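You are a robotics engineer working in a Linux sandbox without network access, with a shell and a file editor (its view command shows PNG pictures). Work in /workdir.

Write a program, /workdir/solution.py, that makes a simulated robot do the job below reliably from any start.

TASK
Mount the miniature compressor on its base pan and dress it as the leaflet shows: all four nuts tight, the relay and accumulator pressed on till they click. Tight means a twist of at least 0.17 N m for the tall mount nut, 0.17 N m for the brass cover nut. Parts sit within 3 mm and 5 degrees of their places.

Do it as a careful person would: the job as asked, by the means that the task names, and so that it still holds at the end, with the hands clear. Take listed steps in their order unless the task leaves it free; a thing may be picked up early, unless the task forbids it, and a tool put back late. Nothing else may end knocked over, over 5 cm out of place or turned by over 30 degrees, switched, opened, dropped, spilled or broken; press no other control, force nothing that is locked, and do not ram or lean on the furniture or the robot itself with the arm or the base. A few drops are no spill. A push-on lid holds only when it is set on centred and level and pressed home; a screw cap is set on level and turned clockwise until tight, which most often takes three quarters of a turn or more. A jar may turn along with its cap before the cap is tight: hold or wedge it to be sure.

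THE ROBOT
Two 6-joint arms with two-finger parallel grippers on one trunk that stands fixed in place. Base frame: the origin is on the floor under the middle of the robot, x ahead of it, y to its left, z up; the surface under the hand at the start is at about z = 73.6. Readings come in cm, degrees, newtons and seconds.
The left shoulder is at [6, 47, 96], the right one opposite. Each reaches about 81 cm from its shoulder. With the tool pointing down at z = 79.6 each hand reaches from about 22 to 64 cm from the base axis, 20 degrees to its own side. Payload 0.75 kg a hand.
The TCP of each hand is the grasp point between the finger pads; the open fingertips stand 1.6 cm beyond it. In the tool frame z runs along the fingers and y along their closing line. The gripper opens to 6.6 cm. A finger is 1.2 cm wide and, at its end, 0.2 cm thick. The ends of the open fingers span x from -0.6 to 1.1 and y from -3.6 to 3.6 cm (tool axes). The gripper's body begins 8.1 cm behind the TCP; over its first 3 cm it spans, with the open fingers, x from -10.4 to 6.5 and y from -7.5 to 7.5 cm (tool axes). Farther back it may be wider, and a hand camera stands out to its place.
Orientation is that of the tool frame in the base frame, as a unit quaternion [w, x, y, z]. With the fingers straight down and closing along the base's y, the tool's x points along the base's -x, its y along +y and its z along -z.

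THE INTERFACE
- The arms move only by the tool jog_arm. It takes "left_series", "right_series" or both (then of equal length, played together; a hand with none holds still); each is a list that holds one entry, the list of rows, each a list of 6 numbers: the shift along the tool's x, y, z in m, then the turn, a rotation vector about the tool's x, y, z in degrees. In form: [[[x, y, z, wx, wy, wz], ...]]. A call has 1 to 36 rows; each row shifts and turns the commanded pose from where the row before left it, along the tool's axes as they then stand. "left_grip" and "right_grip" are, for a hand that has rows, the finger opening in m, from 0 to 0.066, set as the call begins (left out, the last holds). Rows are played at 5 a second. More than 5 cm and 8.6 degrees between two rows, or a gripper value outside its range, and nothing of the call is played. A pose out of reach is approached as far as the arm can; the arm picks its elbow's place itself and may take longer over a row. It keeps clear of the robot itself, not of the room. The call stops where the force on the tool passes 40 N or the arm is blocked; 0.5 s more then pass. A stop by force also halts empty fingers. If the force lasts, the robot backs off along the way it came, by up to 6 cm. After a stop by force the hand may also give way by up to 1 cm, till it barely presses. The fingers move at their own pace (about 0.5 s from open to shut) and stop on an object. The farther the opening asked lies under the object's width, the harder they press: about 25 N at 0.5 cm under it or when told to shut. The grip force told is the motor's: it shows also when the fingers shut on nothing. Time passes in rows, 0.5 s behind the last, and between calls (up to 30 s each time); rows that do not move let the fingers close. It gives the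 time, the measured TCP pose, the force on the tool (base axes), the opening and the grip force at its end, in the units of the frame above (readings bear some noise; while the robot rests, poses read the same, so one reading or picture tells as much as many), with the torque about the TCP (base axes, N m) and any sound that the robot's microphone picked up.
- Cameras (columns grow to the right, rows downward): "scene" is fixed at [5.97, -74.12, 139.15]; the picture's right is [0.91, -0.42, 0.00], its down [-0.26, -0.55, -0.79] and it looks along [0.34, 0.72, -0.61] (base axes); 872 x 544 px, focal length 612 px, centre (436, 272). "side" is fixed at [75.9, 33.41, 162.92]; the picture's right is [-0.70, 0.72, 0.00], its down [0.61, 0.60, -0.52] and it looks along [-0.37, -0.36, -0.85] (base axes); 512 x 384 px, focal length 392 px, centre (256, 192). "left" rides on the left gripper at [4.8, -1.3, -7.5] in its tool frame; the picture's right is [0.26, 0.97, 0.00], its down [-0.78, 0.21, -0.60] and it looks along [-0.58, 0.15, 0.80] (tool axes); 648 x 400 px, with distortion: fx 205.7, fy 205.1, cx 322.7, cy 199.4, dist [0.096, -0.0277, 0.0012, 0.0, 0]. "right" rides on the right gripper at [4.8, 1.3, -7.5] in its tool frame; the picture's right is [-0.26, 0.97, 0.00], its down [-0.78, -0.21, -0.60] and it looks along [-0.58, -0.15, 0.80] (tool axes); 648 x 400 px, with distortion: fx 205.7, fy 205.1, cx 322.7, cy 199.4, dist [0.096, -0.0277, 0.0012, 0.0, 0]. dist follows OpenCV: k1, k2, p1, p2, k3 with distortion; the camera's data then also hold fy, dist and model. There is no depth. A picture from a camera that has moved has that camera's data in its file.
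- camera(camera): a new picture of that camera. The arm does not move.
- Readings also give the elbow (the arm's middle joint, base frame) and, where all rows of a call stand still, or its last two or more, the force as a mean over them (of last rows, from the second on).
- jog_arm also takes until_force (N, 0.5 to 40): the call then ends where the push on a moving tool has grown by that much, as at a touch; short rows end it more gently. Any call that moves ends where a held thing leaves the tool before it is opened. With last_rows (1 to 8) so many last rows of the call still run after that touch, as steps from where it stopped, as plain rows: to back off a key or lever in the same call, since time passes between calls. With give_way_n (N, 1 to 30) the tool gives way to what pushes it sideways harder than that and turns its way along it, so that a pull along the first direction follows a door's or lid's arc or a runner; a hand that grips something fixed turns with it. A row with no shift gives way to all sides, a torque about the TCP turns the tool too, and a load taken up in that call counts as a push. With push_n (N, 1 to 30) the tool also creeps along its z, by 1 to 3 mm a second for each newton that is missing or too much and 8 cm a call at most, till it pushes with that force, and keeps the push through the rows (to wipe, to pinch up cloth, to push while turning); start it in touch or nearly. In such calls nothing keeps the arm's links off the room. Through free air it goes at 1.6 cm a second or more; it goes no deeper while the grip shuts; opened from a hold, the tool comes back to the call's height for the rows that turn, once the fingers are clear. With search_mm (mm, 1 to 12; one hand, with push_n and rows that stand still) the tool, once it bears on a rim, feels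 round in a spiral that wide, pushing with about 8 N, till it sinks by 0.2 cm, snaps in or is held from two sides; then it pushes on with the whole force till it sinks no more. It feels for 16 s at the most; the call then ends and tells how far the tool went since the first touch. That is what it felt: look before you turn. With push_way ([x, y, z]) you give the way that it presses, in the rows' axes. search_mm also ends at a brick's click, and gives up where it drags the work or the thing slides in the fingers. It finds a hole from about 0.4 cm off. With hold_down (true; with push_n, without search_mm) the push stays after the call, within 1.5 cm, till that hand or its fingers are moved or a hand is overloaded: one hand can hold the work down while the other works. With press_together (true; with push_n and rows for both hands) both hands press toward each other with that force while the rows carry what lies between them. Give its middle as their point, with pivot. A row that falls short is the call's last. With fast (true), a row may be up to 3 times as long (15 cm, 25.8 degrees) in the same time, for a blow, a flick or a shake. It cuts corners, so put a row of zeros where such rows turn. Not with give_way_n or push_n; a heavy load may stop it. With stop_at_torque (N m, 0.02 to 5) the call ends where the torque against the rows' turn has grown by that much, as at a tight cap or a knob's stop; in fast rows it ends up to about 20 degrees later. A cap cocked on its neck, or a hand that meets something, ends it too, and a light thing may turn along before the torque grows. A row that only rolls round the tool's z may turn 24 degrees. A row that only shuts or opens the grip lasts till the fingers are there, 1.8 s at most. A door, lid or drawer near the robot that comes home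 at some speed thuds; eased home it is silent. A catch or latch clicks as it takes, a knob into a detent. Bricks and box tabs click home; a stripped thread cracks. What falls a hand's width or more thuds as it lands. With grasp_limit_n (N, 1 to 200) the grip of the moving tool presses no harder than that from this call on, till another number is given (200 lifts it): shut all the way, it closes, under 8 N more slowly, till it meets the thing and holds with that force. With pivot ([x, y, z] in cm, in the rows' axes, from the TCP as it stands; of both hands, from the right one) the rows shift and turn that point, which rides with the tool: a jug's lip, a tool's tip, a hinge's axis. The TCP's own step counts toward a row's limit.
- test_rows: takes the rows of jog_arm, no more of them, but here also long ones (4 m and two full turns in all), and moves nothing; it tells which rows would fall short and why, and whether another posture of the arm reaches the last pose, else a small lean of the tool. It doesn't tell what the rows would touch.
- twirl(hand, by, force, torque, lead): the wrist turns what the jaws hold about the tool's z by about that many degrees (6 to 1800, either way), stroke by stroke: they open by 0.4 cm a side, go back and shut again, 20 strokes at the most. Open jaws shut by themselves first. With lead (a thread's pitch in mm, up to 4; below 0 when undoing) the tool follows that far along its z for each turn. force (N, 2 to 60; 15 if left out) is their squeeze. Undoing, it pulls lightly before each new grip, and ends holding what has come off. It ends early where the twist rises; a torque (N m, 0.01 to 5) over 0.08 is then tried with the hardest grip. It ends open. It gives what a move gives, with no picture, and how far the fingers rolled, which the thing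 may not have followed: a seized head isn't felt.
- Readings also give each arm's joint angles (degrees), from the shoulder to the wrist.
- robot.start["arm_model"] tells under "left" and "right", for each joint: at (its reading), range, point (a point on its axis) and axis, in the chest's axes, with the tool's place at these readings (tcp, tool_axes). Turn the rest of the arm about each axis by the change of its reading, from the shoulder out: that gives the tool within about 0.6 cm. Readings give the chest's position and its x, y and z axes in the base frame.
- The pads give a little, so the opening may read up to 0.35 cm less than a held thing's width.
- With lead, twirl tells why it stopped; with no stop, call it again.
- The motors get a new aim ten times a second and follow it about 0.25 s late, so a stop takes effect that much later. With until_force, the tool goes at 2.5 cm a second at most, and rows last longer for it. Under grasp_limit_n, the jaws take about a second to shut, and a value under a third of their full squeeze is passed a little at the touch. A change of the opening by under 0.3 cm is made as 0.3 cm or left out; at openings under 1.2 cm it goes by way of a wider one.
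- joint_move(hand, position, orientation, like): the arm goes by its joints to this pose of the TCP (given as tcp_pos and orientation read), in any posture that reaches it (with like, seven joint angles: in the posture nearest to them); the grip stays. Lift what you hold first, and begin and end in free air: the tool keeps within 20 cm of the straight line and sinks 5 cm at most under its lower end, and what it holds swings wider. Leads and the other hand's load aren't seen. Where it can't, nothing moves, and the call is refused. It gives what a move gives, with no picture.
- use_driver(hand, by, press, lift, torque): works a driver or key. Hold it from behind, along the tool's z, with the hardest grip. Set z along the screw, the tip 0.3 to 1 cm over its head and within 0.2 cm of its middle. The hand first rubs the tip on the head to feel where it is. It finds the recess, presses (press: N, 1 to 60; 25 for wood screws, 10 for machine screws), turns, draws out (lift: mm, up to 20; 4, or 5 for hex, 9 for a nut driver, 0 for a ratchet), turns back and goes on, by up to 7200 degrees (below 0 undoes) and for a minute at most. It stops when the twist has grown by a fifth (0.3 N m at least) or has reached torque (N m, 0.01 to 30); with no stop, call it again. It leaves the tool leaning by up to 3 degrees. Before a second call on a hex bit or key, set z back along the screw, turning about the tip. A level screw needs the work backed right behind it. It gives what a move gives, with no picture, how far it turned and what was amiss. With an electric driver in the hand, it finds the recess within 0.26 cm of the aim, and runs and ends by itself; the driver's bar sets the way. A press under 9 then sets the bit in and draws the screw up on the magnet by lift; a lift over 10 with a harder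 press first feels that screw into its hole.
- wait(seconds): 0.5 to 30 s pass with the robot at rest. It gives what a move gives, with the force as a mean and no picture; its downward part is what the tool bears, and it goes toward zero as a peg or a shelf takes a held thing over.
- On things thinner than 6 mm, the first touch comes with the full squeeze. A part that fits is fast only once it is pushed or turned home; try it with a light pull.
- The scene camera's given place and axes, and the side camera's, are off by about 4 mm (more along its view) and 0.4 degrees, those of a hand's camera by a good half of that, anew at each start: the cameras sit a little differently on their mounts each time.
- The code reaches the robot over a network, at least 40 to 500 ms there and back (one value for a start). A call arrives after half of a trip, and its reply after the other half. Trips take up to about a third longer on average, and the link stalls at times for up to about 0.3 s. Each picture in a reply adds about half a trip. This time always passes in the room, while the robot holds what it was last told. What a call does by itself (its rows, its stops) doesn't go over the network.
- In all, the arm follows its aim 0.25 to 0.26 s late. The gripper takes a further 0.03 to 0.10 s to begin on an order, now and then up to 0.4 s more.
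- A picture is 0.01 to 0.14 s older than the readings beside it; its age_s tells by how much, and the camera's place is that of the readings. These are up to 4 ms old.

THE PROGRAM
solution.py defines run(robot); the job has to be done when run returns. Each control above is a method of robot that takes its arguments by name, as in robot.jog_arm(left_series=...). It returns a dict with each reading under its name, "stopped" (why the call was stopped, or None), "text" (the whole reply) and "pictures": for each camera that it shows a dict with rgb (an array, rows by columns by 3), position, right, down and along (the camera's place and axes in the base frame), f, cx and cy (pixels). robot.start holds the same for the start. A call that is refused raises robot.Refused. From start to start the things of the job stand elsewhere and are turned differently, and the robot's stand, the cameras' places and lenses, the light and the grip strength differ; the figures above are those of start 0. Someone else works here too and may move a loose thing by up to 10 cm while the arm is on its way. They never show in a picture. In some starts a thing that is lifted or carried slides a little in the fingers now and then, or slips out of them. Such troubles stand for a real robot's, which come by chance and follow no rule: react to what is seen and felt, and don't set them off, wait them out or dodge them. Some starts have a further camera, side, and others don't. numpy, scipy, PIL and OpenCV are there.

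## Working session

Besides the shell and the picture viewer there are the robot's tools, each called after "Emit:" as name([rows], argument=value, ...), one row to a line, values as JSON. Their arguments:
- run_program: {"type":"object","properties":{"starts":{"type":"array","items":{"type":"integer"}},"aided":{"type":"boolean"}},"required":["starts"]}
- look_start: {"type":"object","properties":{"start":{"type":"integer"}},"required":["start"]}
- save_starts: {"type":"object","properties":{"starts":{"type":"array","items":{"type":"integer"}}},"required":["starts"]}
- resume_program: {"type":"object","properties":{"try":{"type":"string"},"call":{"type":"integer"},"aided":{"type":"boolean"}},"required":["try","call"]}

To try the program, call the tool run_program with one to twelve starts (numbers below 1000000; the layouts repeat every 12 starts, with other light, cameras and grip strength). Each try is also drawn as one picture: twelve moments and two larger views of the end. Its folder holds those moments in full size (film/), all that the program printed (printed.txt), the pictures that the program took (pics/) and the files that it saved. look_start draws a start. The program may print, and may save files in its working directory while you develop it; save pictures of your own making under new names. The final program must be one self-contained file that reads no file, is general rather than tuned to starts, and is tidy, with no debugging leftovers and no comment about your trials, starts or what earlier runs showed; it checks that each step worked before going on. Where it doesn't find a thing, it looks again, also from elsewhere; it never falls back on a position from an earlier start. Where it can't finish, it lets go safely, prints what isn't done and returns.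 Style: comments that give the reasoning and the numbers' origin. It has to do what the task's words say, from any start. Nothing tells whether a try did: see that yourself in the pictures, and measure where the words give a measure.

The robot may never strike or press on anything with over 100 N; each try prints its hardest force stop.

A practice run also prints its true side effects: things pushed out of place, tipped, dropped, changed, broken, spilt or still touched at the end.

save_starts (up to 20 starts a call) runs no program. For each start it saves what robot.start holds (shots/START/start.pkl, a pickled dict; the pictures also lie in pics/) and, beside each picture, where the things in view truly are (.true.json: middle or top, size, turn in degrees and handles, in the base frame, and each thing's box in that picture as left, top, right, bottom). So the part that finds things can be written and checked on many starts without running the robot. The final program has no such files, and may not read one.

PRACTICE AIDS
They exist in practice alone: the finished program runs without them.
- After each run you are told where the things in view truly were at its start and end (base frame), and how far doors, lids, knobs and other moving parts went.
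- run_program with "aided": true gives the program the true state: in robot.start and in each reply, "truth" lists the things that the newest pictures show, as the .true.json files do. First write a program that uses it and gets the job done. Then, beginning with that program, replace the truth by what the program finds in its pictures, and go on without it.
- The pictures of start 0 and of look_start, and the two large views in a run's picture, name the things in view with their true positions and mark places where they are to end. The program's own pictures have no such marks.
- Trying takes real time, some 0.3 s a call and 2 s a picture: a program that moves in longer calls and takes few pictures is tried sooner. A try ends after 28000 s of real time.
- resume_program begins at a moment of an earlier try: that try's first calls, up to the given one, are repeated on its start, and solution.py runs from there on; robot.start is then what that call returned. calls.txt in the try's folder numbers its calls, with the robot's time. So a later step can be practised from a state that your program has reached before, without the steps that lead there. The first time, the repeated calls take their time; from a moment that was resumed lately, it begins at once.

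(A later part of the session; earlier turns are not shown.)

```bash
cd /workdir && ls && wc -l src/* && cat mk && cat src/10_geometry.py src/20_gripper.py src/30_arm.py
```

```text
dev
lg
mk
mont.py
pics
rep.py
runs
shots
showtrue.py
snaps.py
solution.py
src
src_026
start0
v
   162 src/10_geometry.py
    65 src/20_gripper.py
   248 src/30_arm.py
   183 src/40_views.py
   188 src/50_shapes.py
   149 src/55_fitting.py
   155 src/60_room.py
   230 src/65_finding.py
   341 src/70_hands.py
   451 src/80_assembly.py
  2172 total
#!/bin/bash
# mk [UPTO] [RESUME] [SKIP]
cd /workdir; cat src/*.py dev/devlib.py > solution.py; echo "UPTO=${1:-99}; RESUME='${2:-}'; SKIP=[${3:-}]" >> solution.py; cat dev/main.py >> solution.py; python3 -c "import solution"
import functools
import itertools
import math
import re

import cv2
import numpy as np
from scipy import ndimage, spatial

HANDS = ("left", "right")
OTHER = {"left": "right", "right": "left"}
UP = np.array([0.0, 0.0, 1.0])


class Trouble(Exception):
    """A step did not work out; the caller looks again and retries, or gives the job up."""


# ---------------------------------------------------------------------------------------------
# Rigid geometry. Lengths are cm, angles degrees, poses 4 x 4 matrices in the base frame.
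# ---------------------------------------------------------------------------------------------

def rot_x(deg):
    c, s = math.cos(math.radians(deg)), math.sin(math.radians(deg))
    return np.array([[1, 0, 0], [0, c, -s], [0, s, c]])


def rot_y(deg):
    c, s = math.cos(math.radians(deg)), math.sin(math.radians(deg))
    return np.array([[c, 0, s], [0, 1, 0], [-s, 0, c]])


def rot_z(deg):
    c, s = math.cos(math.radians(deg)), math.sin(math.radians(deg))
    return np.array([[c, -s, 0], [s, c, 0], [0, 0, 1]])


def rot(vector):
    """The rotation matrix of a rotation vector."""
    return cv2.Rodrigues(np.radians(np.asarray(vector, float)))[0]


def rotvec(R):
    """The rotation vector of a rotation matrix."""
    v = np.array([R[2, 1] - R[1, 2], R[0, 2] - R[2, 0], R[1, 0] - R[0, 1]]) / 2
    sine, cosine = norm(v), (R[0, 0] + R[1, 1] + R[2, 2] - 1) / 2
    if sine < 1e-9:
        return np.degrees(v if cosine > 0 else cv2.Rodrigues(np.array(R[:3, :3]))[0].ravel())
    return v * (math.degrees(math.atan2(sine, cosine)) / sine)


def pose(R=None, p=(0, 0, 0)):
    T = np.eye(4)
    if R is not None:
        T[:3, :3] = R
    T[:3, 3] = p
    return T


def inverse(T):
    return pose(T[:3, :3].T, -T[:3, :3].T @ T[:3, 3])


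def apply(T, points):
    return np.asarray(points, float) @ T[:3, :3].T + T[:3, 3]


def shifted(T, by):
    return pose(T[:3, :3], T[:3, 3] + by)


def between(A, B, t):
    """The pose a share t of the way from A to B."""
    turn = rotvec(A[:3, :3].T @ B[:3, :3])
    return pose(A[:3, :3] @ rot(turn * t), A[:3, 3] + t * (B[:3, 3] - A[:3, 3]))


def norm(v):
    return math.sqrt(float(np.dot(v, v)))


def unit(v):
    v = np.asarray(v, float)
    return v / np.maximum(np.linalg.norm(v, axis=-1, keepdims=True), 1e-12)


def angle(a, b):
    return math.degrees(math.acos(np.clip(np.dot(unit(a), unit(b)), -1, 1)))


def wrap(deg):
    return (deg + 180) % 360 - 180


def heading(v):
    return math.degrees(math.atan2(v[1], v[0]))


def swing(a, b):
    """The least rotation that takes direction a to direction b."""
    axis = np.cross(a, b)
    if norm(axis) < 1e-9:
        axis = np.cross(a, [1, 0, 0] if abs(a[0]) < 0.9 else [0, 1, 0])
    return rot(unit(axis) * angle(a, b))


# ---------------------------------------------------------------------------------------------
# Kinematics. The link lengths and joint ranges are those of robot.start["arm_model"]; the
# third of its seven joints is fixed and left out here.
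# ---------------------------------------------------------------------------------------------

MIRROR = {"left": -1.0, "right": 1.0}
UPPER_ARM = np.array([5.955, 0.0, 30.0])
FOREARM = 30.0
WRIST_TO_TCP = 19.97
# A few degrees inside the ranges; the elbow is straight at 11 degrees and is kept bent.
JOINT_LOW = np.array([-170.0, -100.0, 22.0, -170.0, -100.0, -168.0])
JOINT_HIGH = np.array([170.0, 68.5, 165.0, 170.0, 122.0, 168.0])


class Chain:
    """Forward and inverse kinematics of one arm, whose three wrist axes meet in a point."""

    def __init__(self, hand, shoulder):
        self.sign, self.shoulder = MIRROR[hand], np.asarray(shoulder, float)

    def links(self, q):
        """The elbow, the wrist and the tool pose at the joint angles q."""
        R = rot_z(self.sign * q[0]) @ rot_y(q[1])
        elbow = self.shoulder + R @ UPPER_ARM
        R = R @ rot_y(q[2])
        wrist = elbow + FOREARM * R[:, 2]
        R = R @ rot_z(self.sign * q[3]) @ rot_y(q[4]) @ rot_z(self.sign * q[5])
        return elbow, wrist, pose(R, wrist + WRIST_TO_TCP * R[:, 2])

    def forward(self, q):
        return self.links(q)[2]

    def solve(self, T, flipped=False, strict=True):
        """The joint angles for a tool pose, with the wrist bent one way or (flipped) the
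        other. None where it is out of reach, unless strict is off."""
        w = T[:3, 3] - WRIST_TO_TCP * T[:3, 2] - self.shoulder
        upper, crank = norm(UPPER_ARM), math.degrees(math.atan2(UPPER_ARM[0], UPPER_ARM[2]))
        cosine = (np.dot(w, w) - upper ** 2 - FOREARM ** 2) / (2 * upper * FOREARM)
        if abs(cosine) > 1 and strict:
            return None
        bend = math.acos(max(-1.0, min(1.0, cosine)))
        waist = heading(w)
        shoulder = math.degrees(math.atan2(math.hypot(w[0], w[1]), w[2])
                                - math.atan2(FOREARM * math.sin(bend), upper + FOREARM * math.cos(bend))) - crank
        elbow = math.degrees(bend) + crank
        M = (rot_z(waist) @ rot_y(shoulder + elbow)).T @ T[:3, :3]
        pitch = math.degrees(math.acos(max(-1.0, min(1.0, M[2, 2]))))
        twist, roll = heading(M[:2, 2]), heading((-M[2, 0], M[2, 1]))
        if flipped:
            twist, pitch, roll = wrap(twist + 180), -pitch, wrap(roll + 180)
        q = np.array([self.sign * waist, shoulder, elbow, self.sign * twist, pitch, self.sign * roll])
        if strict and not ((q >= JOINT_LOW).all() and (q <= JOINT_HIGH).all()):
            return None
        return q


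# ---------------------------------------------------------------------------------------------
# Convex bodies, and the gripper as a set of them.
# ---------------------------------------------------------------------------------------------

class Solid:
    """A convex body: its corners, and its faces as rows (outward normal, offset)."""

    def __init__(self, corners, faces=None):
        self.corners = np.asarray(corners, float)
        if faces is None:
            faces = np.unique(spatial.ConvexHull(self.corners).equations.round(4), axis=0)
        self.faces = faces

    def middle(self):
        return self.corners.mean(0)

    def radius(self):
        return np.linalg.norm(self.corners - self.middle, axis=1).max()

    def at(self, T):
        return Solid(apply(T, self.corners), self.faces @ inverse(T))


def slab(xs, ys, zs):
    return list(itertools.product(xs, ys, zs))


def ring(radius, z, count=12, centre=(0, 0)):
    a = np.arange(count) * (2 * math.pi / count)
    return np.column_stack([centre[0] + radius * np.cos(a), centre[1] + radius * np.sin(a), np.full(count, z)])


def stacked(solids):
    """The faces of several solids in one array, and the row at which each solid begins."""
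    return np.vstack([s.faces for s in solids]), np.cumsum([0] + [len(s.faces) for s in solids[:-1]])


FULLY_OPEN = 6.6
FINGERTIP = 1.6
PAD = np.array([0.32, 0.0, 1.15])    # where the fingers take hold, in the tool frame


@functools.lru_cache(maxsize=None)
def gripper_solids(opening_mm):
    """The gripper in the tool frame, fingers first. The sizes are the robot's data, filled in
    from pictures of one hand taken by the other."""
    solids = []
    for side in (-1, 1):
        def across(*ys):
            return [side * (opening_mm / 20 + y) for y in ys]
        solids.append(Solid(slab((-0.2, 0.85), across(0, 0.2), [FINGERTIP])
                            + slab((-2.75, 2.85), across(0.5, 3.05), (-4.8, -7.3))))
    solids.append(Solid(slab((-4.0, 3.3), (-7.5, 7.5), (-7.3, -11))))      # slide
    solids.append(Solid(slab((3.3, 6.5), (-2.3, 2.3), (-7.1, -10))))       # hand camera
    solids.append(Solid(slab((-12.0, -4.0), (-2.4, 2.4), (-9.6, -15))))    # bracket opposite it
    solids.append(Solid(np.vstack([ring(4.2, -10, 8), ring(4.2, -23, 8)])))  # wrist
    return solids


def gripper(opening):
    return gripper_solids(round(10 * opening))


# ---------------------------------------------------------------------------------------------
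# One arm: its readings, their calibration, and moves that allow for its soft joints.
# ---------------------------------------------------------------------------------------------

# The unknown errors of an arm, with the spread to be expected of each: joint zeros, sag of four
# joints under gravity, the base's shift and lean, the hand camera's turn and shift on its mount.
ERROR_SPREAD = np.array([3.0] * 6 + [0.3] * 4 + [0.3] * 3 + [0.2] * 2 + [0.25] * 3 + [0.3] * 3)
# Measured on the arms in free air: a joint's command leads its reading by its gravity load times
# the first figure, and by the second (friction) in the way it last moved.
GRAVITY_LEAD = np.array([0.0, -1.16, -0.5, -0.4, -0.2, 0.0])
FRICTION_LEAD = np.array([0.08, 0.88, 0.42, 0.12, 0.24, 0.12])
# N m per radian, from how the force readings grow with a joint's lag.
STIFFNESS = np.array([63.0, 260.0, 270.0, 80.0, 100.0, 9.0])
# A row may be 5 cm and 8.6 degrees long, a pure roll 24 degrees.
ROW_SHIFT, ROW_TURN, ROW_ROLL = 4.5, 8.2, 23.0


def gravity_loads(q):
    """The share of its greatest gravity load that each joint bears."""
    upper, fore, twist, pitch = np.radians([q[1] + 11, q[1] + q[2], q[3], q[4]])
    return np.array([0, 0.6 * (math.sin(upper) + math.sin(fore)), math.sin(fore),
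                     -math.sin(pitch) * math.sin(fore) * math.sin(twist),
                     math.cos(pitch) * math.sin(fore) * math.cos(twist) + math.sin(pitch) * math.cos(fore), 0])


def row_count(A, B, shift=ROW_SHIFT, turn=ROW_TURN):
    D = inverse(A) @ B
    return max(1, math.ceil(norm(D[:3, 3]) / shift), math.ceil(norm(rotvec(D)) / turn))


def eased(count):
    """Shares of a way for count full rows, with shorter ones at the ends so that nothing swings."""
    steps = np.array([0.5] + [1.0] * (count - 1) + [0.4, 0.1])
    return np.cumsum(steps) / steps.sum()


class Arm:
    def __init__(self, robot, hand):
        self.robot, self.hand = robot, hand
        self.chain = Chain(hand, [6, -47 * MIRROR[hand], 96])
        self.mounts, self.clicks = [], 0
        self.set_errors(np.zeros(len(ERROR_SPREAD)))
        self.note(robot.start)
        self.command = self.q.copy()
        self.command_known = False
        self.way, self.trim = np.zeros(6), np.zeros(6)
        self.held, self.hold, self.depth_error = None, None, 0.0

    # Readings

    def note(self, reply):
        """The tool's pose is told more finely than the joint angles, so these are taken from it."""
        w, *xyz = reply[self.hand + "_orientation"]
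        R = spatial.transform.Rotation.from_quat([*xyz, w]).as_matrix()
        flipped = reply[self.hand + "_joint angles"][5] < 0
        self.q = self.chain.solve(pose(R, reply[self.hand + "_tcp_pos"]), flipped, strict=False)
        self.opening = reply[self.hand + "_gripper_width"]
        self.force = np.array(reply[self.hand + "_force"], float)
        self.moment = np.array(reply[self.hand + "_moment"], float)
        self.clicks += bool(re.search("heard.*(snap|click)", reply["text"]))
        self.stopped = bool(reply["stopped"]) or "out of reach" in reply["text"]

    def set_errors(self, errors):
        self.errors = errors
        shoulder = self.chain.shoulder
        self.base = pose(rot([*errors[13:15], 0]), shoulder + errors[10:13]) @ pose(None, -shoulder)
        self.mount_error = pose(rot(errors[15:18]), errors[18:21])

    def joint_errors(self, q):
        """What the joints truly stand beyond their readings q."""
        return self.errors[:6] + gravity_loads(q) * [0, *self.errors[6:10], 0]

    def tool_at(self, q):
        return self.base @ self.chain.forward(q + self.joint_errors(q))

    def camera_at(self, q):
        return self.tool_at(q) @ self.mount @ self.mount_error

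    @property
    def tool(self):
        return self.tool_at(self.q)

    @property
    def weight(self):
        return self.held.kind.weight if self.held else 0.0

    def joints_for(self, T, strict=True):
        """The readings at which the tool truly stands at T; None where it cannot."""
        q = self.chain.solve(inverse(self.base) @ T, strict=strict)
        return None if q is None else q - self.joint_errors(q - self.errors[:6])

    def jacobian(self, q, point):
        """How a point of the tool shifts (cm) and the tool turns with a degree of each joint."""
        T = self.chain.forward(q)
        moved = [self.chain.forward(q + step) for step in 1e-3 * np.eye(6)]
        return np.array([[*(apply(U, point) - apply(T, point)), *rotvec(U[:3, :3] @ T[:3, :3].T)] for U in moved]).T / 1e-3

    def lead_for(self, q, point, force, moment=(0, 0, 0)):
        """How far the joints' commands must lead for a point of the tool to exert a force."""
        J = self.jacobian(q, point)
        return np.degrees((np.degrees(J[:3].T @ force) / 100 + J[3:].T @ moment) / STIFFNESS)

    def holding(self, q):
        """The command that holds the arm at the readings q, with what it carries."""
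        command = q + GRAVITY_LEAD * gravity_loads(q) + self.trim
        return command + self.lead_for(q, PAD, self.weight * UP) if self.weight else command

    def look(self):
        """A picture from this hand's camera."""
        picture = self.robot.camera(camera=self.hand)["pictures"][self.hand]
        u, _, vt = np.linalg.svd(np.column_stack([picture["right"], picture["down"], picture["along"]]))
        told = pose(u @ vt, picture["position"])
        if len(self.mounts) < 12:
            # Readings are rounded, so the camera's nominal mount is a mean over the first pictures.
            self.mounts.append(inverse(self.chain.forward(self.q)) @ told)
            self.mount = np.mean(self.mounts, axis=0)
        return View(self, picture, told)

    # Moves

    def send(self, rows, opening=None, **options):
        """Play rows, in as many calls as it takes. It ends early where the robot stops a call."""
        if opening is not None:
            options[self.hand + "_grip"] = min(0.066, max(0.0, opening / 100))
        for first in range(0, len(rows), 36):
            self.note(self.robot.jog_arm(**{self.hand + "_series": [rows[first:first + 36]]}, **options))
            if self.stopped or "push_n" in options:
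                stopped = self.stopped
                self.regain_command()
                self.stopped = stopped
                break

    def play(self, commands, **options):
        """Send joint commands as rows."""
        rows, T = [], self.chain.forward(self.command)
        for q in commands:
            start, end = T, self.chain.forward(q)
            count = row_count(start, end)
            for i in range(1, count + 1):
                before, T = T, between(start, end, i / count)
                step = inverse(before) @ T
                rows.append(np.concatenate([step[:3, 3] / 100, rotvec(step)]).round(7).tolist())
        self.command = np.array(commands[-1])
        self.send(rows, **options)

    def roll(self, by, wait=0, pace=ROW_ROLL, **options):
        """Turn about the tool's z, clockwise as the wrist sees it, after wait rows for the fingers."""
        count = max(1, math.ceil(abs(by) / pace))
        self.command[5] += by * MIRROR[self.hand]
        self.send([[0.0] * 6] * wait + [[0.0] * 5 + [float(by / count)]] * count, **options)

    def restate(self, q):
        """Rows are relative, so they carry any error in the command on; a joint move sets it anew."""
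        T = self.chain.forward(q)
        x, y, z, w = spatial.transform.Rotation.from_matrix(T[:3, :3]).as_quat().tolist()
        self.command = np.array(q, float)
        try:
            self.note(self.robot.joint_move(hand=self.hand, position=T[:3, 3].tolist(), orientation=[w, x, y, z],
                                            like=np.insert(q, 2, 0.0).tolist()))
            self.command_known = not self.stopped
        except self.robot.Refused:
            self.command_known = False

    def regain_command(self):
        """Stay put. The robot moves the command by itself at a stop, in a push, and where it leads far."""
        self.way[:] = 0
        self.restate(self.holding(self.q))

    def follow(self, goals, free=True, **options):
        """Pass through these joint readings. Each joint's command leads by what gravity and
        friction take; part of what a move through free air still misses is added to the next."""
        last, commands = self.q, []
        for q in goals:
            self.way = np.clip(self.way + (q - last) / 0.2, -1, 1)
            last = q
            commands.append(self.holding(q) + FRICTION_LEAD * self.way)
        self.play(commands, **options)
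        if free and not self.stopped:
            self.trim = np.clip(self.trim + 0.4 * (goals[-1] - self.q), -1.2, 1.2)
            if not self.command_known or np.abs(goals[-1] - self.q + self.trim).max() > 1.5:
                log("   WATCHDOG", goals[-1] - self.q, self.trim)
                command, self.trim = self.command - self.trim, np.zeros(6)
                self.restate(command)

    def glide(self, T, pace=1.0, start=None, **options):
        """Go straight to T, by pace cm a row."""
        start = self.tool if start is None else start
        shares = eased(row_count(start, T, pace, min(ROW_TURN, 5 * pace)))
        self.follow([self.joints_for(between(start, T, t), strict=False) for t in shares], **options)

    def miss(self, T, point=PAD):
        return apply(self.tool, point) - apply(T, point)

    def nudge(self, shift, point):
        """A small level step, made by waist and wrist alone: shoulder and elbow stick."""
        J = self.jacobian(self.q, point) * np.array([[10, 10, 0, 1, 1, 1]]).T
        change = np.zeros(6)
        change[[0, 3, 4, 5]] = np.linalg.lstsq(J[:, [0, 3, 4, 5]], [*(10 * shift[:2]), 0, 0, 0, 0], rcond=None)[0]
        self.trim += 0.5 * change
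        self.play([self.command + change])

    def settle(self, T, point=PAD, within=0.06, within_height=0.2):
        """Correct in free air until the given point of the tool is where T has it. A move
        scatters by 0.7 mm sideways and 2 mm in height, so this takes a few tries. Returns
        whether it came near at least."""
        for _ in range(10):
            miss = self.miss(T, point)
            if self.borne() > 7:
                break
            if abs(miss[2]) > within_height:
                self.glide(T, 0.4)
            elif norm(miss[:2]) > within:
                self.nudge(-0.9 * miss, point)
            else:
                break
        return norm(self.miss(T, point)) < 0.3 + within_height

    def set_opening(self, opening, **options):
        self.roll(0, 3, opening=opening, **options)

    # Moves in touch

    def rest(self, T=None, point=PAD, push=0.0):
        """Aim at T without a lead for friction, so that nothing creeps, and let a point of the tool
        press straight down. Merely aiming lower would also push sideways, as the joints give unevenly."""
        q = self.q if T is None else self.joints_for(T, strict=False)
        goal = self.holding(q) + self.lead_for(q, point, -push * UP)
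        self.way[:] = 0
        self.play([self.command + share * (goal - self.command) for share in (0.4, 0.8, 1, 1)])

    def press(self, T, point, push):
        """Press down on what the tool touches, on the plumb line through T."""
        self.rest(shifted(T, self.miss(T, point)[2] * UP), point, push)

    def borne(self):
        """The force with which something bears the tool. Friction alone reads as up to 4 N."""
        return self.force[2] + self.weight

    def lower(self, T, point, lowest):
        """Sink along the plumb line through T till something bears the tool, or till it has passed
        the lowest height. Returns the height above T."""
        aim = self.miss(T, point)[2]
        while aim > lowest - 0.8 and self.miss(T, point)[2] > lowest and self.borne() < 5.5:
            step = min(0.4, self.miss(T, point)[2] - lowest + 0.15)
            self.follow([self.joints_for(shifted(T, (aim - share * step) * UP), strict=False) for share in (0.4, 0.75, 1)], free=False)
            aim -= step
            log("    lower", aim, self.miss(T, point), self.force)
        return self.miss(T, point)[2]
```

```bash
cd /workdir && cat src/70_hands.py
```

```text
# ---------------------------------------------------------------------------------------------
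# Going about the room, looking at things, taking them and setting them down.
# ---------------------------------------------------------------------------------------------

# Joint angles that hold a hand high and to its own side, out of the other's way.
PARK = np.array([-10.0, -15.0, 100.0, 0.0, 95.0, 0.0])
# Joint angles from which a hand's camera overlooks the table from 20 cm or more above it. Every
# joint varies among them, so that the calibration can tell the joints' errors apart.
OUTLOOKS = np.array([[25, -10, 105, 0, 80, 20], [15, -5, 115, 22, 48, 65], [45, 19, 71, -15, 100, 124],
                     [45, 16, 88, 20, 52, 75], [55, 28, 52, -8, 108, 45], [58, 27, 74, -32, 88, 15],
                     [26, 18, 79, 18, 95, -55], [52, 14, 80, -15, 62, -75], [55, 10, 104, -45, 66, -105],
                     [35, -15, 122, 5, 40, -145]], float)
# The least support of a fit that is believed. A wrong pose seldom gets more from near.
BELIEVED = 0.33


def joint_line(a, b):
    """Rows from one posture to another, at about 15 cm a second."""
    count = math.ceil(np.abs((b - a) / [3.0, 3.0, 4.0, 5.0, 5.0, 7.0]).max())
    return [a + share * (b - a) for share in eased(count)]


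class Hands:
    def __init__(self, robot):
        self.robot, self.room = robot, Room()
        self.arms = [Arm(robot, hand) for hand in HANDS]

    def other(self, arm):
        return self.arms[arm is self.arms[0]]

    # Going about

    def way_to(self, arm, goal):
        """Joint readings along the lowest arch to the goal that keeps clear of everything. Low,
        because a part may slip from the fingers."""
        space = Space(self.room, [arm.held])
        load = [solid.at(arm.hold) for solid in arm.held.shape.solids] if arm.held else []
        ends = [arm.q, goal]
        margin = min(1.5, 0.7 * min(space.clearance(arm.tool_at(q), arm.opening, load) for q in ends) - 0.1)
        for lift in (0, 2, 4, 7, 10, 14, 19, 25):
            vias = [arm.joints_for(shifted(arm.tool_at(q), UP * max(0.0, min(
                lift, lift + min(arm.tool_at(end)[2, 3] for end in ends) - arm.tool_at(q)[2, 3]))), strict=False)
                for q in ends]
            vias = np.clip(vias, np.maximum(JOINT_LOW, [-180] * 4 + [15, -180]) - 3, JOINT_HIGH + 3)
            way = [q for a, b in zip([arm.q, *vias], [*vias, goal]) if np.abs(b - a).max() > 0.3 for q in joint_line(a, b)]
            if all(space.clearance(arm.tool_at(q), arm.opening, load) > margin for q in way):
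                return way or [goal]
        raise Trouble("no free way for the %s hand" % arm.hand)

    def go(self, arm, way, **options):
        arm.follow(way, **options)
        if arm.stopped:
            raise Trouble("the %s hand was stopped on its way" % arm.hand)

    def park(self, arm):
        if np.abs(arm.q - PARK).max() > 5:
            self.go(arm, self.way_to(arm, PARK))

    def travel(self, arm, T):
        self.park(self.other(arm))
        self.go(arm, self.way_to(arm, np.clip(arm.joints_for(T, strict=False), JOINT_LOW - 4, JOINT_HIGH + 3)))

    # Looking

    def survey(self):
        """Pictures of the whole table, from one hand after the other. Both begin and end parked."""
        views = []
        for arm in self.arms:
            for outlook in OUTLOOKS:
                self.go(arm, joint_line(arm.q, outlook) + [outlook] * 2, opening=FULLY_OPEN)
                views.append(arm.look())
            self.go(arm, joint_line(arm.q, PARK))
        return views

    def explore(self):
        """Calibrate the arms and find everything."""
        for arm in self.arms:
            arm.restate(PARK)
        room, views = Room(), self.survey()
        features = [Features(view) for view in views]
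        for gate in (8, 1, 0.4):
            spots = calibrate(self.arms, features, gate)
        room.board = find_board(views, spots)
        room.pan = find_pan(room, views)
        room.clutter = find_clutter(room, spots)
        find_parts(room, views)
        self.room = room

    def take_stock(self):
        """Look over the table again, and find anew whatever is no longer in its place. Returns the views."""
        room = self.room
        for arm in self.arms:
            self.park(arm)
        views = self.survey()
        fit = self.refit(room.pan, views, [1, 1, 0.05, 0.1, 0.1, 3], 1.5)
        room.move(room.pan, (fit if fit.support > BELIEVED else find_pan(room, views)).T)
        for part in room.loose():
            if Fit(part.shape, part.T, nearest_sights(room, part.kind, part.at, views, part)).refine(LOOSE).support < BELIEVED:
                room.parts.remove(part)
        find_parts(room, views)
        return views

    def viewpoints(self, arm, centre, distance, subject):
        """(strain, tool pose, line of sight) for poses from which this hand's camera sees centre."""
        space, options = Space(self.room), []
        screens = [solid.at(thing.T) for thing in self.room.things([subject]) for solid in thing.shape.solids]
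        outward = rot_z(heading(centre - arm.chain.shoulder))
        for lean, roll, off_axis in itertools.product((0, 25, 50), range(-135, 136, 45), (5, 30)):
            R = outward @ rot_y(180 - lean) @ rot_z(roll)
            sight = R @ rot_y(-off_axis)[:, 2]
            eye = centre - distance * sight
            tool = pose(R, eye - R @ arm.mount[:3, 3])
            cost = strain(arm, tool)
            if (cost < math.inf and sight[2] < -0.45 and space.clearance(tool, FULLY_OPEN) > 1.5
                    and not (subject and hidden((centre - subject.kind.radius * sight)[None], eye, screens, 0.0)[0])):
                options.append((cost, tool, sight))
        return options

    def look_round(self, centre, subject=None, count=3, distance=15.0, arm=None):
        """Pictures of a place from sides as different as the hand can reach."""
        arm = arm or min(self.arms, key=lambda arm: norm(centre - arm.chain.shoulder))
        for farther in (0, 4, 9, 16):
            options = self.viewpoints(arm, centre, distance + farther, subject)
            if len(options) >= count + 2:
                break
        if not options:
            raise Trouble("no place from which to look")
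        chosen = max(itertools.combinations(options[::1 + len(options) // 22], min(count, len(options))),
                     key=lambda group: min((norm(a[2] - b[2]) for a, b in itertools.combinations(group, 2)), default=0)
                     - 0.05 * sum(option[0] for option in group))
        tools, views = [option[1] for option in chosen], []
        while tools:
            tools.sort(key=lambda tool: -np.abs(arm.joints_for(tool) - arm.q).sum())
            self.travel(arm, tools.pop())
            if arm.opening < FULLY_OPEN - 0.3:
                arm.set_opening(FULLY_OPEN)
            views.append(arm.look())
        return views

    def refit(self, thing, views, spread, reach=0.45, axes=np.eye(3)):
        """A thing's fit near where it is thought to be. Other edges may mimic its own, so a fit
        farther off has to be clearly the better one."""
        sights = self.room.sights(views, thing)
        fit = Fit(thing.shape, thing.T, sights).refine(spread, 0.15, axes)
        moved = Fit(thing.shape, thing.T, sights).search(np.minimum(reach, 2 * np.array(spread[:3])), 0.15, axes)
        distance = norm(moved.T[:3, 3] - thing.at)
        if distance and moved.refine(spread, max(0.15, reach / 4), axes).support > fit.support + 0.07 * distance / reach:
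            fit = moved
        log("  refit", thing.kind.name if thing.kind else "pan", (fit.T[:3, 3] - thing.at) @ axes, rotvec(fit.T[:3, :3] @ thing.T[:3, :3].T) @ axes, fit.support, fit.count, snap(fit))
        return fit

    def inspect(self, part):
        """Look at a loose part from near, to know just how it rests. Returns whether it is there."""
        kind, place = part.kind, apply(part.T, part.kind.middle)
        views = self.look_round(place, part, 4, 11.5 + 1.5 * kind.span)
        sights = self.room.sights(views, part)
        if kind is COMPRESSOR:
            fit = fit_compressor(Fit(CORE, part.T, sights).search((0.9, 0.9, 0), 0.3).refine(LOOSE))
        else:
            fit = max(fit_part(self.room, kind, place, 0.9, sights), Fit(part.shape, part.T, sights).refine(LOOSE),
                      key=lambda fit: fit.gain)
        log("INSPECT", kind.name, fit.T[:3, 3], fit.T[:3, 3] - part.at, angle(fit.T[:3, 2], UP), fit.support, fit.gain, snap(fit), keep(self, part, views), truth(self, kind, fit.T[:3, 3]))
        if fit.support < BELIEVED:
            return False
        # What stands nearly flat stands quite flat.
        flat = self.room.board.axis * np.sign(fit.T[2, 2])
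        part.T = pose(swing(fit.T[:3, 2], flat) @ fit.T[:3, :3], fit.T[:3, 3]) if angle(fit.T[:3, 2], flat) < 7 else fit.T
        return True

    def locate(self, kind, part=None):
        """A loose part of a kind, seen from near: the given one, unless it is gone."""
        views, refuted = None, []
        for _ in range(8):
            part = part or min(self.room.loose(kind), key=lambda part: norm(part.at - self.room.pan.at), default=None)
            if part and self.inspect(part):
                return part
            if part:
                self.room.parts.remove(part)
            if not views:
                views = self.take_stock()
            elif part:
                refuted.append(part.at)
                find_parts(self.room, views, refuted)
            else:
                break
            part = None
        raise Trouble("no loose %s was found" % kind.name)

    def check_grip(self, arm):
        # The pads give by 1 to 2 mm.
        if abs(arm.opening + 0.15 - arm.held.kind.width(arm.hold)) > 0.45:
            raise Trouble("the %s is not in the fingers" % arm.held.kind.name)

    def check_hold(self, arm):
        """See how the part sits in the fingers, since it may slide at any time. Returns the view."""
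        self.check_grip(arm)
        part, view = arm.held, arm.look()
        part.T = view.tool @ arm.hold
        fit = self.refit(part, [view], [0.3, 0.05, 0.3, 2, 8, 2], 0.6, view.tool[:3, :3])
        if fit.support < BELIEVED:
            raise Trouble("the %s does not sit in the fingers as it should" % part.kind.name)
        # One picture misjudges the part's distance by up to 2 mm and its tilt by up to 5 degrees.
        # So while nothing has slid, these are kept as the part was taken.
        sight, shift = unit(part.at - view.eye), fit.T[:3, 3] - part.at
        slid = norm(np.cross(shift, sight)) > 0.15 or angle(fit.T[:3, 2], part.axis) > 6
        if not slid:
            arm.depth_error = shift @ sight
        part.T = pose((fit if slid or part.kind is COMPRESSOR else part).T[:3, :3], fit.T[:3, 3] - arm.depth_error * sight)
        arm.hold = inverse(view.tool) @ part.T
        log("  hold", slid, part.at, angle(part.axis, UP), truth(self, part.kind, part.at))
        return view

    # Taking and setting down

    def close_in(self, arm, tool, standoff):
        """Bring the open fingers round a thing, correcting once half way in."""
        arm.glide(backed_off(tool, 0.55 * standoff), 0.8)
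        if arm.settle(backed_off(tool, 0.55 * standoff), within=0.2, within_height=0.4):
            arm.glide(shifted(tool, 0.1 * UP), 0.5)
            if arm.settle(tool, within=0.1, within_height=0.15):
                log("  take miss", arm.miss(tool))
                return
        arm.glide(backed_off(tool, standoff), 0.8)
        raise Trouble("the %s hand does not get to its grip" % arm.hand)

    def take(self, arm, part, stance, hold):
        kind, tool = part.kind, stance.best_tool(arm, hold)[1]
        grip = inverse(part.T) @ tool
        arm.set_opening(opening_for(kind, hold))
        self.travel(arm, backed_off(tool, kind.standoff))
        fit = self.refit(part, [arm.look()], [0.3, 0.3, 0.03, 0.3, 0.3, 2])
        if fit.support < BELIEVED or norm(fit.T[:3, 3] - part.at) > 0.8:
            raise Trouble("the %s is not where it was" % kind.name)
        part.T = fit.T
        self.close_in(arm, part.T @ grip, kind.standoff)
        arm.held, arm.hold, arm.depth_error = part, inverse(arm.tool) @ part.T, 0.0
        arm.hold[1, 3] = 0.0
        arm.set_opening(0.0, grasp_limit_n=8 if kind.rubber else 200)
        arm.glide(shifted(arm.tool, 2.0 * UP), 0.5)
        self.check_hold(arm)

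    def let_go(self, arm, slack=1.4):
        """Open the fingers and draw them back."""
        part, tool = arm.held, arm.tool
        part.T, arm.held = tool @ arm.hold, None
        arm.rest()
        arm.set_opening(min(FULLY_OPEN, arm.opening + 0.15 + slack))
        arm.glide(backed_off(tool, part.kind.standoff), 0.6)

    def set_down(self, arm, stance):
        tool = stance.best_tool(arm, arm.hold, 10)[1]
        if tool is None:
            raise Trouble("the %s has turned in the fingers" % arm.held.kind.name)
        self.travel(arm, shifted(tool, 2.0 * UP))
        arm.glide(shifted(tool, 0.7 * UP), 0.5)
        height = arm.lower(tool, PAD, 0.05 if arm.held.kind.rubber else -0.3)
        log("  set down", height)
        self.let_go(arm)

    def free_spots(self, part):
        """Places with room round them, on the board or on the table by its left end: some that
        both hands reach, and some near each."""
        room, span = self.room, part.kind.span
        own = np.array(slab(np.arange(-12, 12.1, 1.5), np.arange(-33, 48.1, 1.5), [0]))
        on_board = (np.abs(own[:, :2]) < BOARD_HALF - span - 1).all(1)
        spots = apply(room.board.T, own)
        spots[:, 2] = room.ground(spots)
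        points = np.vstack([room.clutter] + [apply(thing.T, thing.shape.skin) for thing in room.things([part, room.board])]
                           + [apply(room.board.T, ring(1.3, 0, 8, HOLDER))])
        free = np.minimum(spatial.cKDTree(points[:, :2]).query(spots[:, :2])[0], room.leeway(spots, room.workplace) + 2) - span
        usable = (free > 2.2) & (on_board | (own[:, 1] > BOARD_HALF[1] + span + 4))
        reaches = np.array([np.linalg.norm((spots - arm.chain.shoulder)[:, :2], axis=1) for arm in self.arms])
        chosen = []
        for reach in (reaches.max(0), *reaches):
            # The arms are handiest from 40 to 54 cm before their shoulders.
            worth = np.where(usable, np.minimum(free, 5.0) + 1.5 * on_board - 0.5 * np.maximum(0, np.abs(reach - 47) - 7), -np.inf)
            for _ in range(3):
                for spot in chosen:
                    worth[np.linalg.norm(spots - spot, axis=1) < 4] = -np.inf
                if worth.max() > -np.inf:
                    chosen.append(spots[worth.argmax()])
        return chosen

    def stops(self, part, lying):
        """Stances in which a part can be set down on its way. The accumulator cannot stand."""
        kind, space = part.kind, Space(self.room, [part])
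        if lying:
            rests = [pose(rot_z(yaw) @ rot_y(90), kind.radius * UP) for yaw in range(0, 360, 45) if kind.radius < 2]
        else:
            rests = [pose(rot_z(yaw), -kind.foot) for yaw in range(0, 360, 30 if kind is COMPRESSOR else 360) if kind is not ACCUMULATOR]
        return [Stance(kind, pose(self.room.board.T[:3, :3], spot) @ rest, space, self.arms)
                for spot in self.free_spots(part) for rest in rests]

    def next_leg(self, part, goals=None):
        """(start, arm, hold, end) of the next move toward one of the goals; without goals, to any
        free spot. None if there is none. A part is laid on its side, where it may roll, only if nothing else will do."""
        start = Stance(part.kind, part.T, Space(self.room, [] if part.kind is COMPRESSOR else [part]), self.arms)
        stops = []
        for lying in (False, True):
            stops += self.stops(part, lying)
            leg = cheapest_route(start, goals or stops, stops)
            if leg:
                log("LEG", part.kind.name, part.at, leg[0].hand, leg[1][:3, 2], "goal" if leg[2] in (goals or ()) else "stop", leg[2].T[:3, 3], leg[2].T[:3, 2], "cpu", time.process_time())
                return (start, *leg)
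        return None

    def put_aside(self, part):
        leg = self.next_leg(part)
        if not leg:
            return self.make_room(part)
        start, arm, hold, stop = leg
        self.take(arm, part, start, hold)
        self.set_down(arm, stop)

    def make_room(self, part):
        """Move away the nearest neighbour of a part that the fingers cannot get at."""
        for other in sorted(self.room.loose(), key=lambda other: norm(other.at - part.at) - other.kind.span):
            if other is not part and norm(other.at - part.at) < other.kind.span + part.kind.span + 5 and self.next_leg(other):
                return self.put_aside(self.locate(other.kind, other))
        raise Trouble("the fingers cannot get at the %s" % part.kind.name)

    def empty_hand(self, arm):
        """After trouble: put down what the hand still holds."""
        part = arm.held
        if part and arm.opening < 0.5:
            self.room.parts.remove(part)
            arm.held = None
            self.take_stock()
        elif part:
            for lying in (False, True):
                costs = {stop: stop.best_tool(arm, arm.hold, 10)[0] for stop in self.stops(part, lying)}
                if min(costs.values(), default=math.inf) < math.inf:
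                    return self.set_down(arm, min(costs, key=costs.get))
            # It cannot rest as it is held, so it is let go just above the board and found again.
            spot = min(self.free_spots(part), key=lambda spot: abs(norm(spot - arm.chain.shoulder) - 52))
            tool = pose(rot_z(heading(spot - arm.chain.shoulder)) @ rot_y(180), spot + 2 * UP)
            self.travel(arm, shifted(tool, (part.kind.span + 3) * UP))
            arm.lower(tool, PAD, -0.4)
            self.let_go(arm)
```

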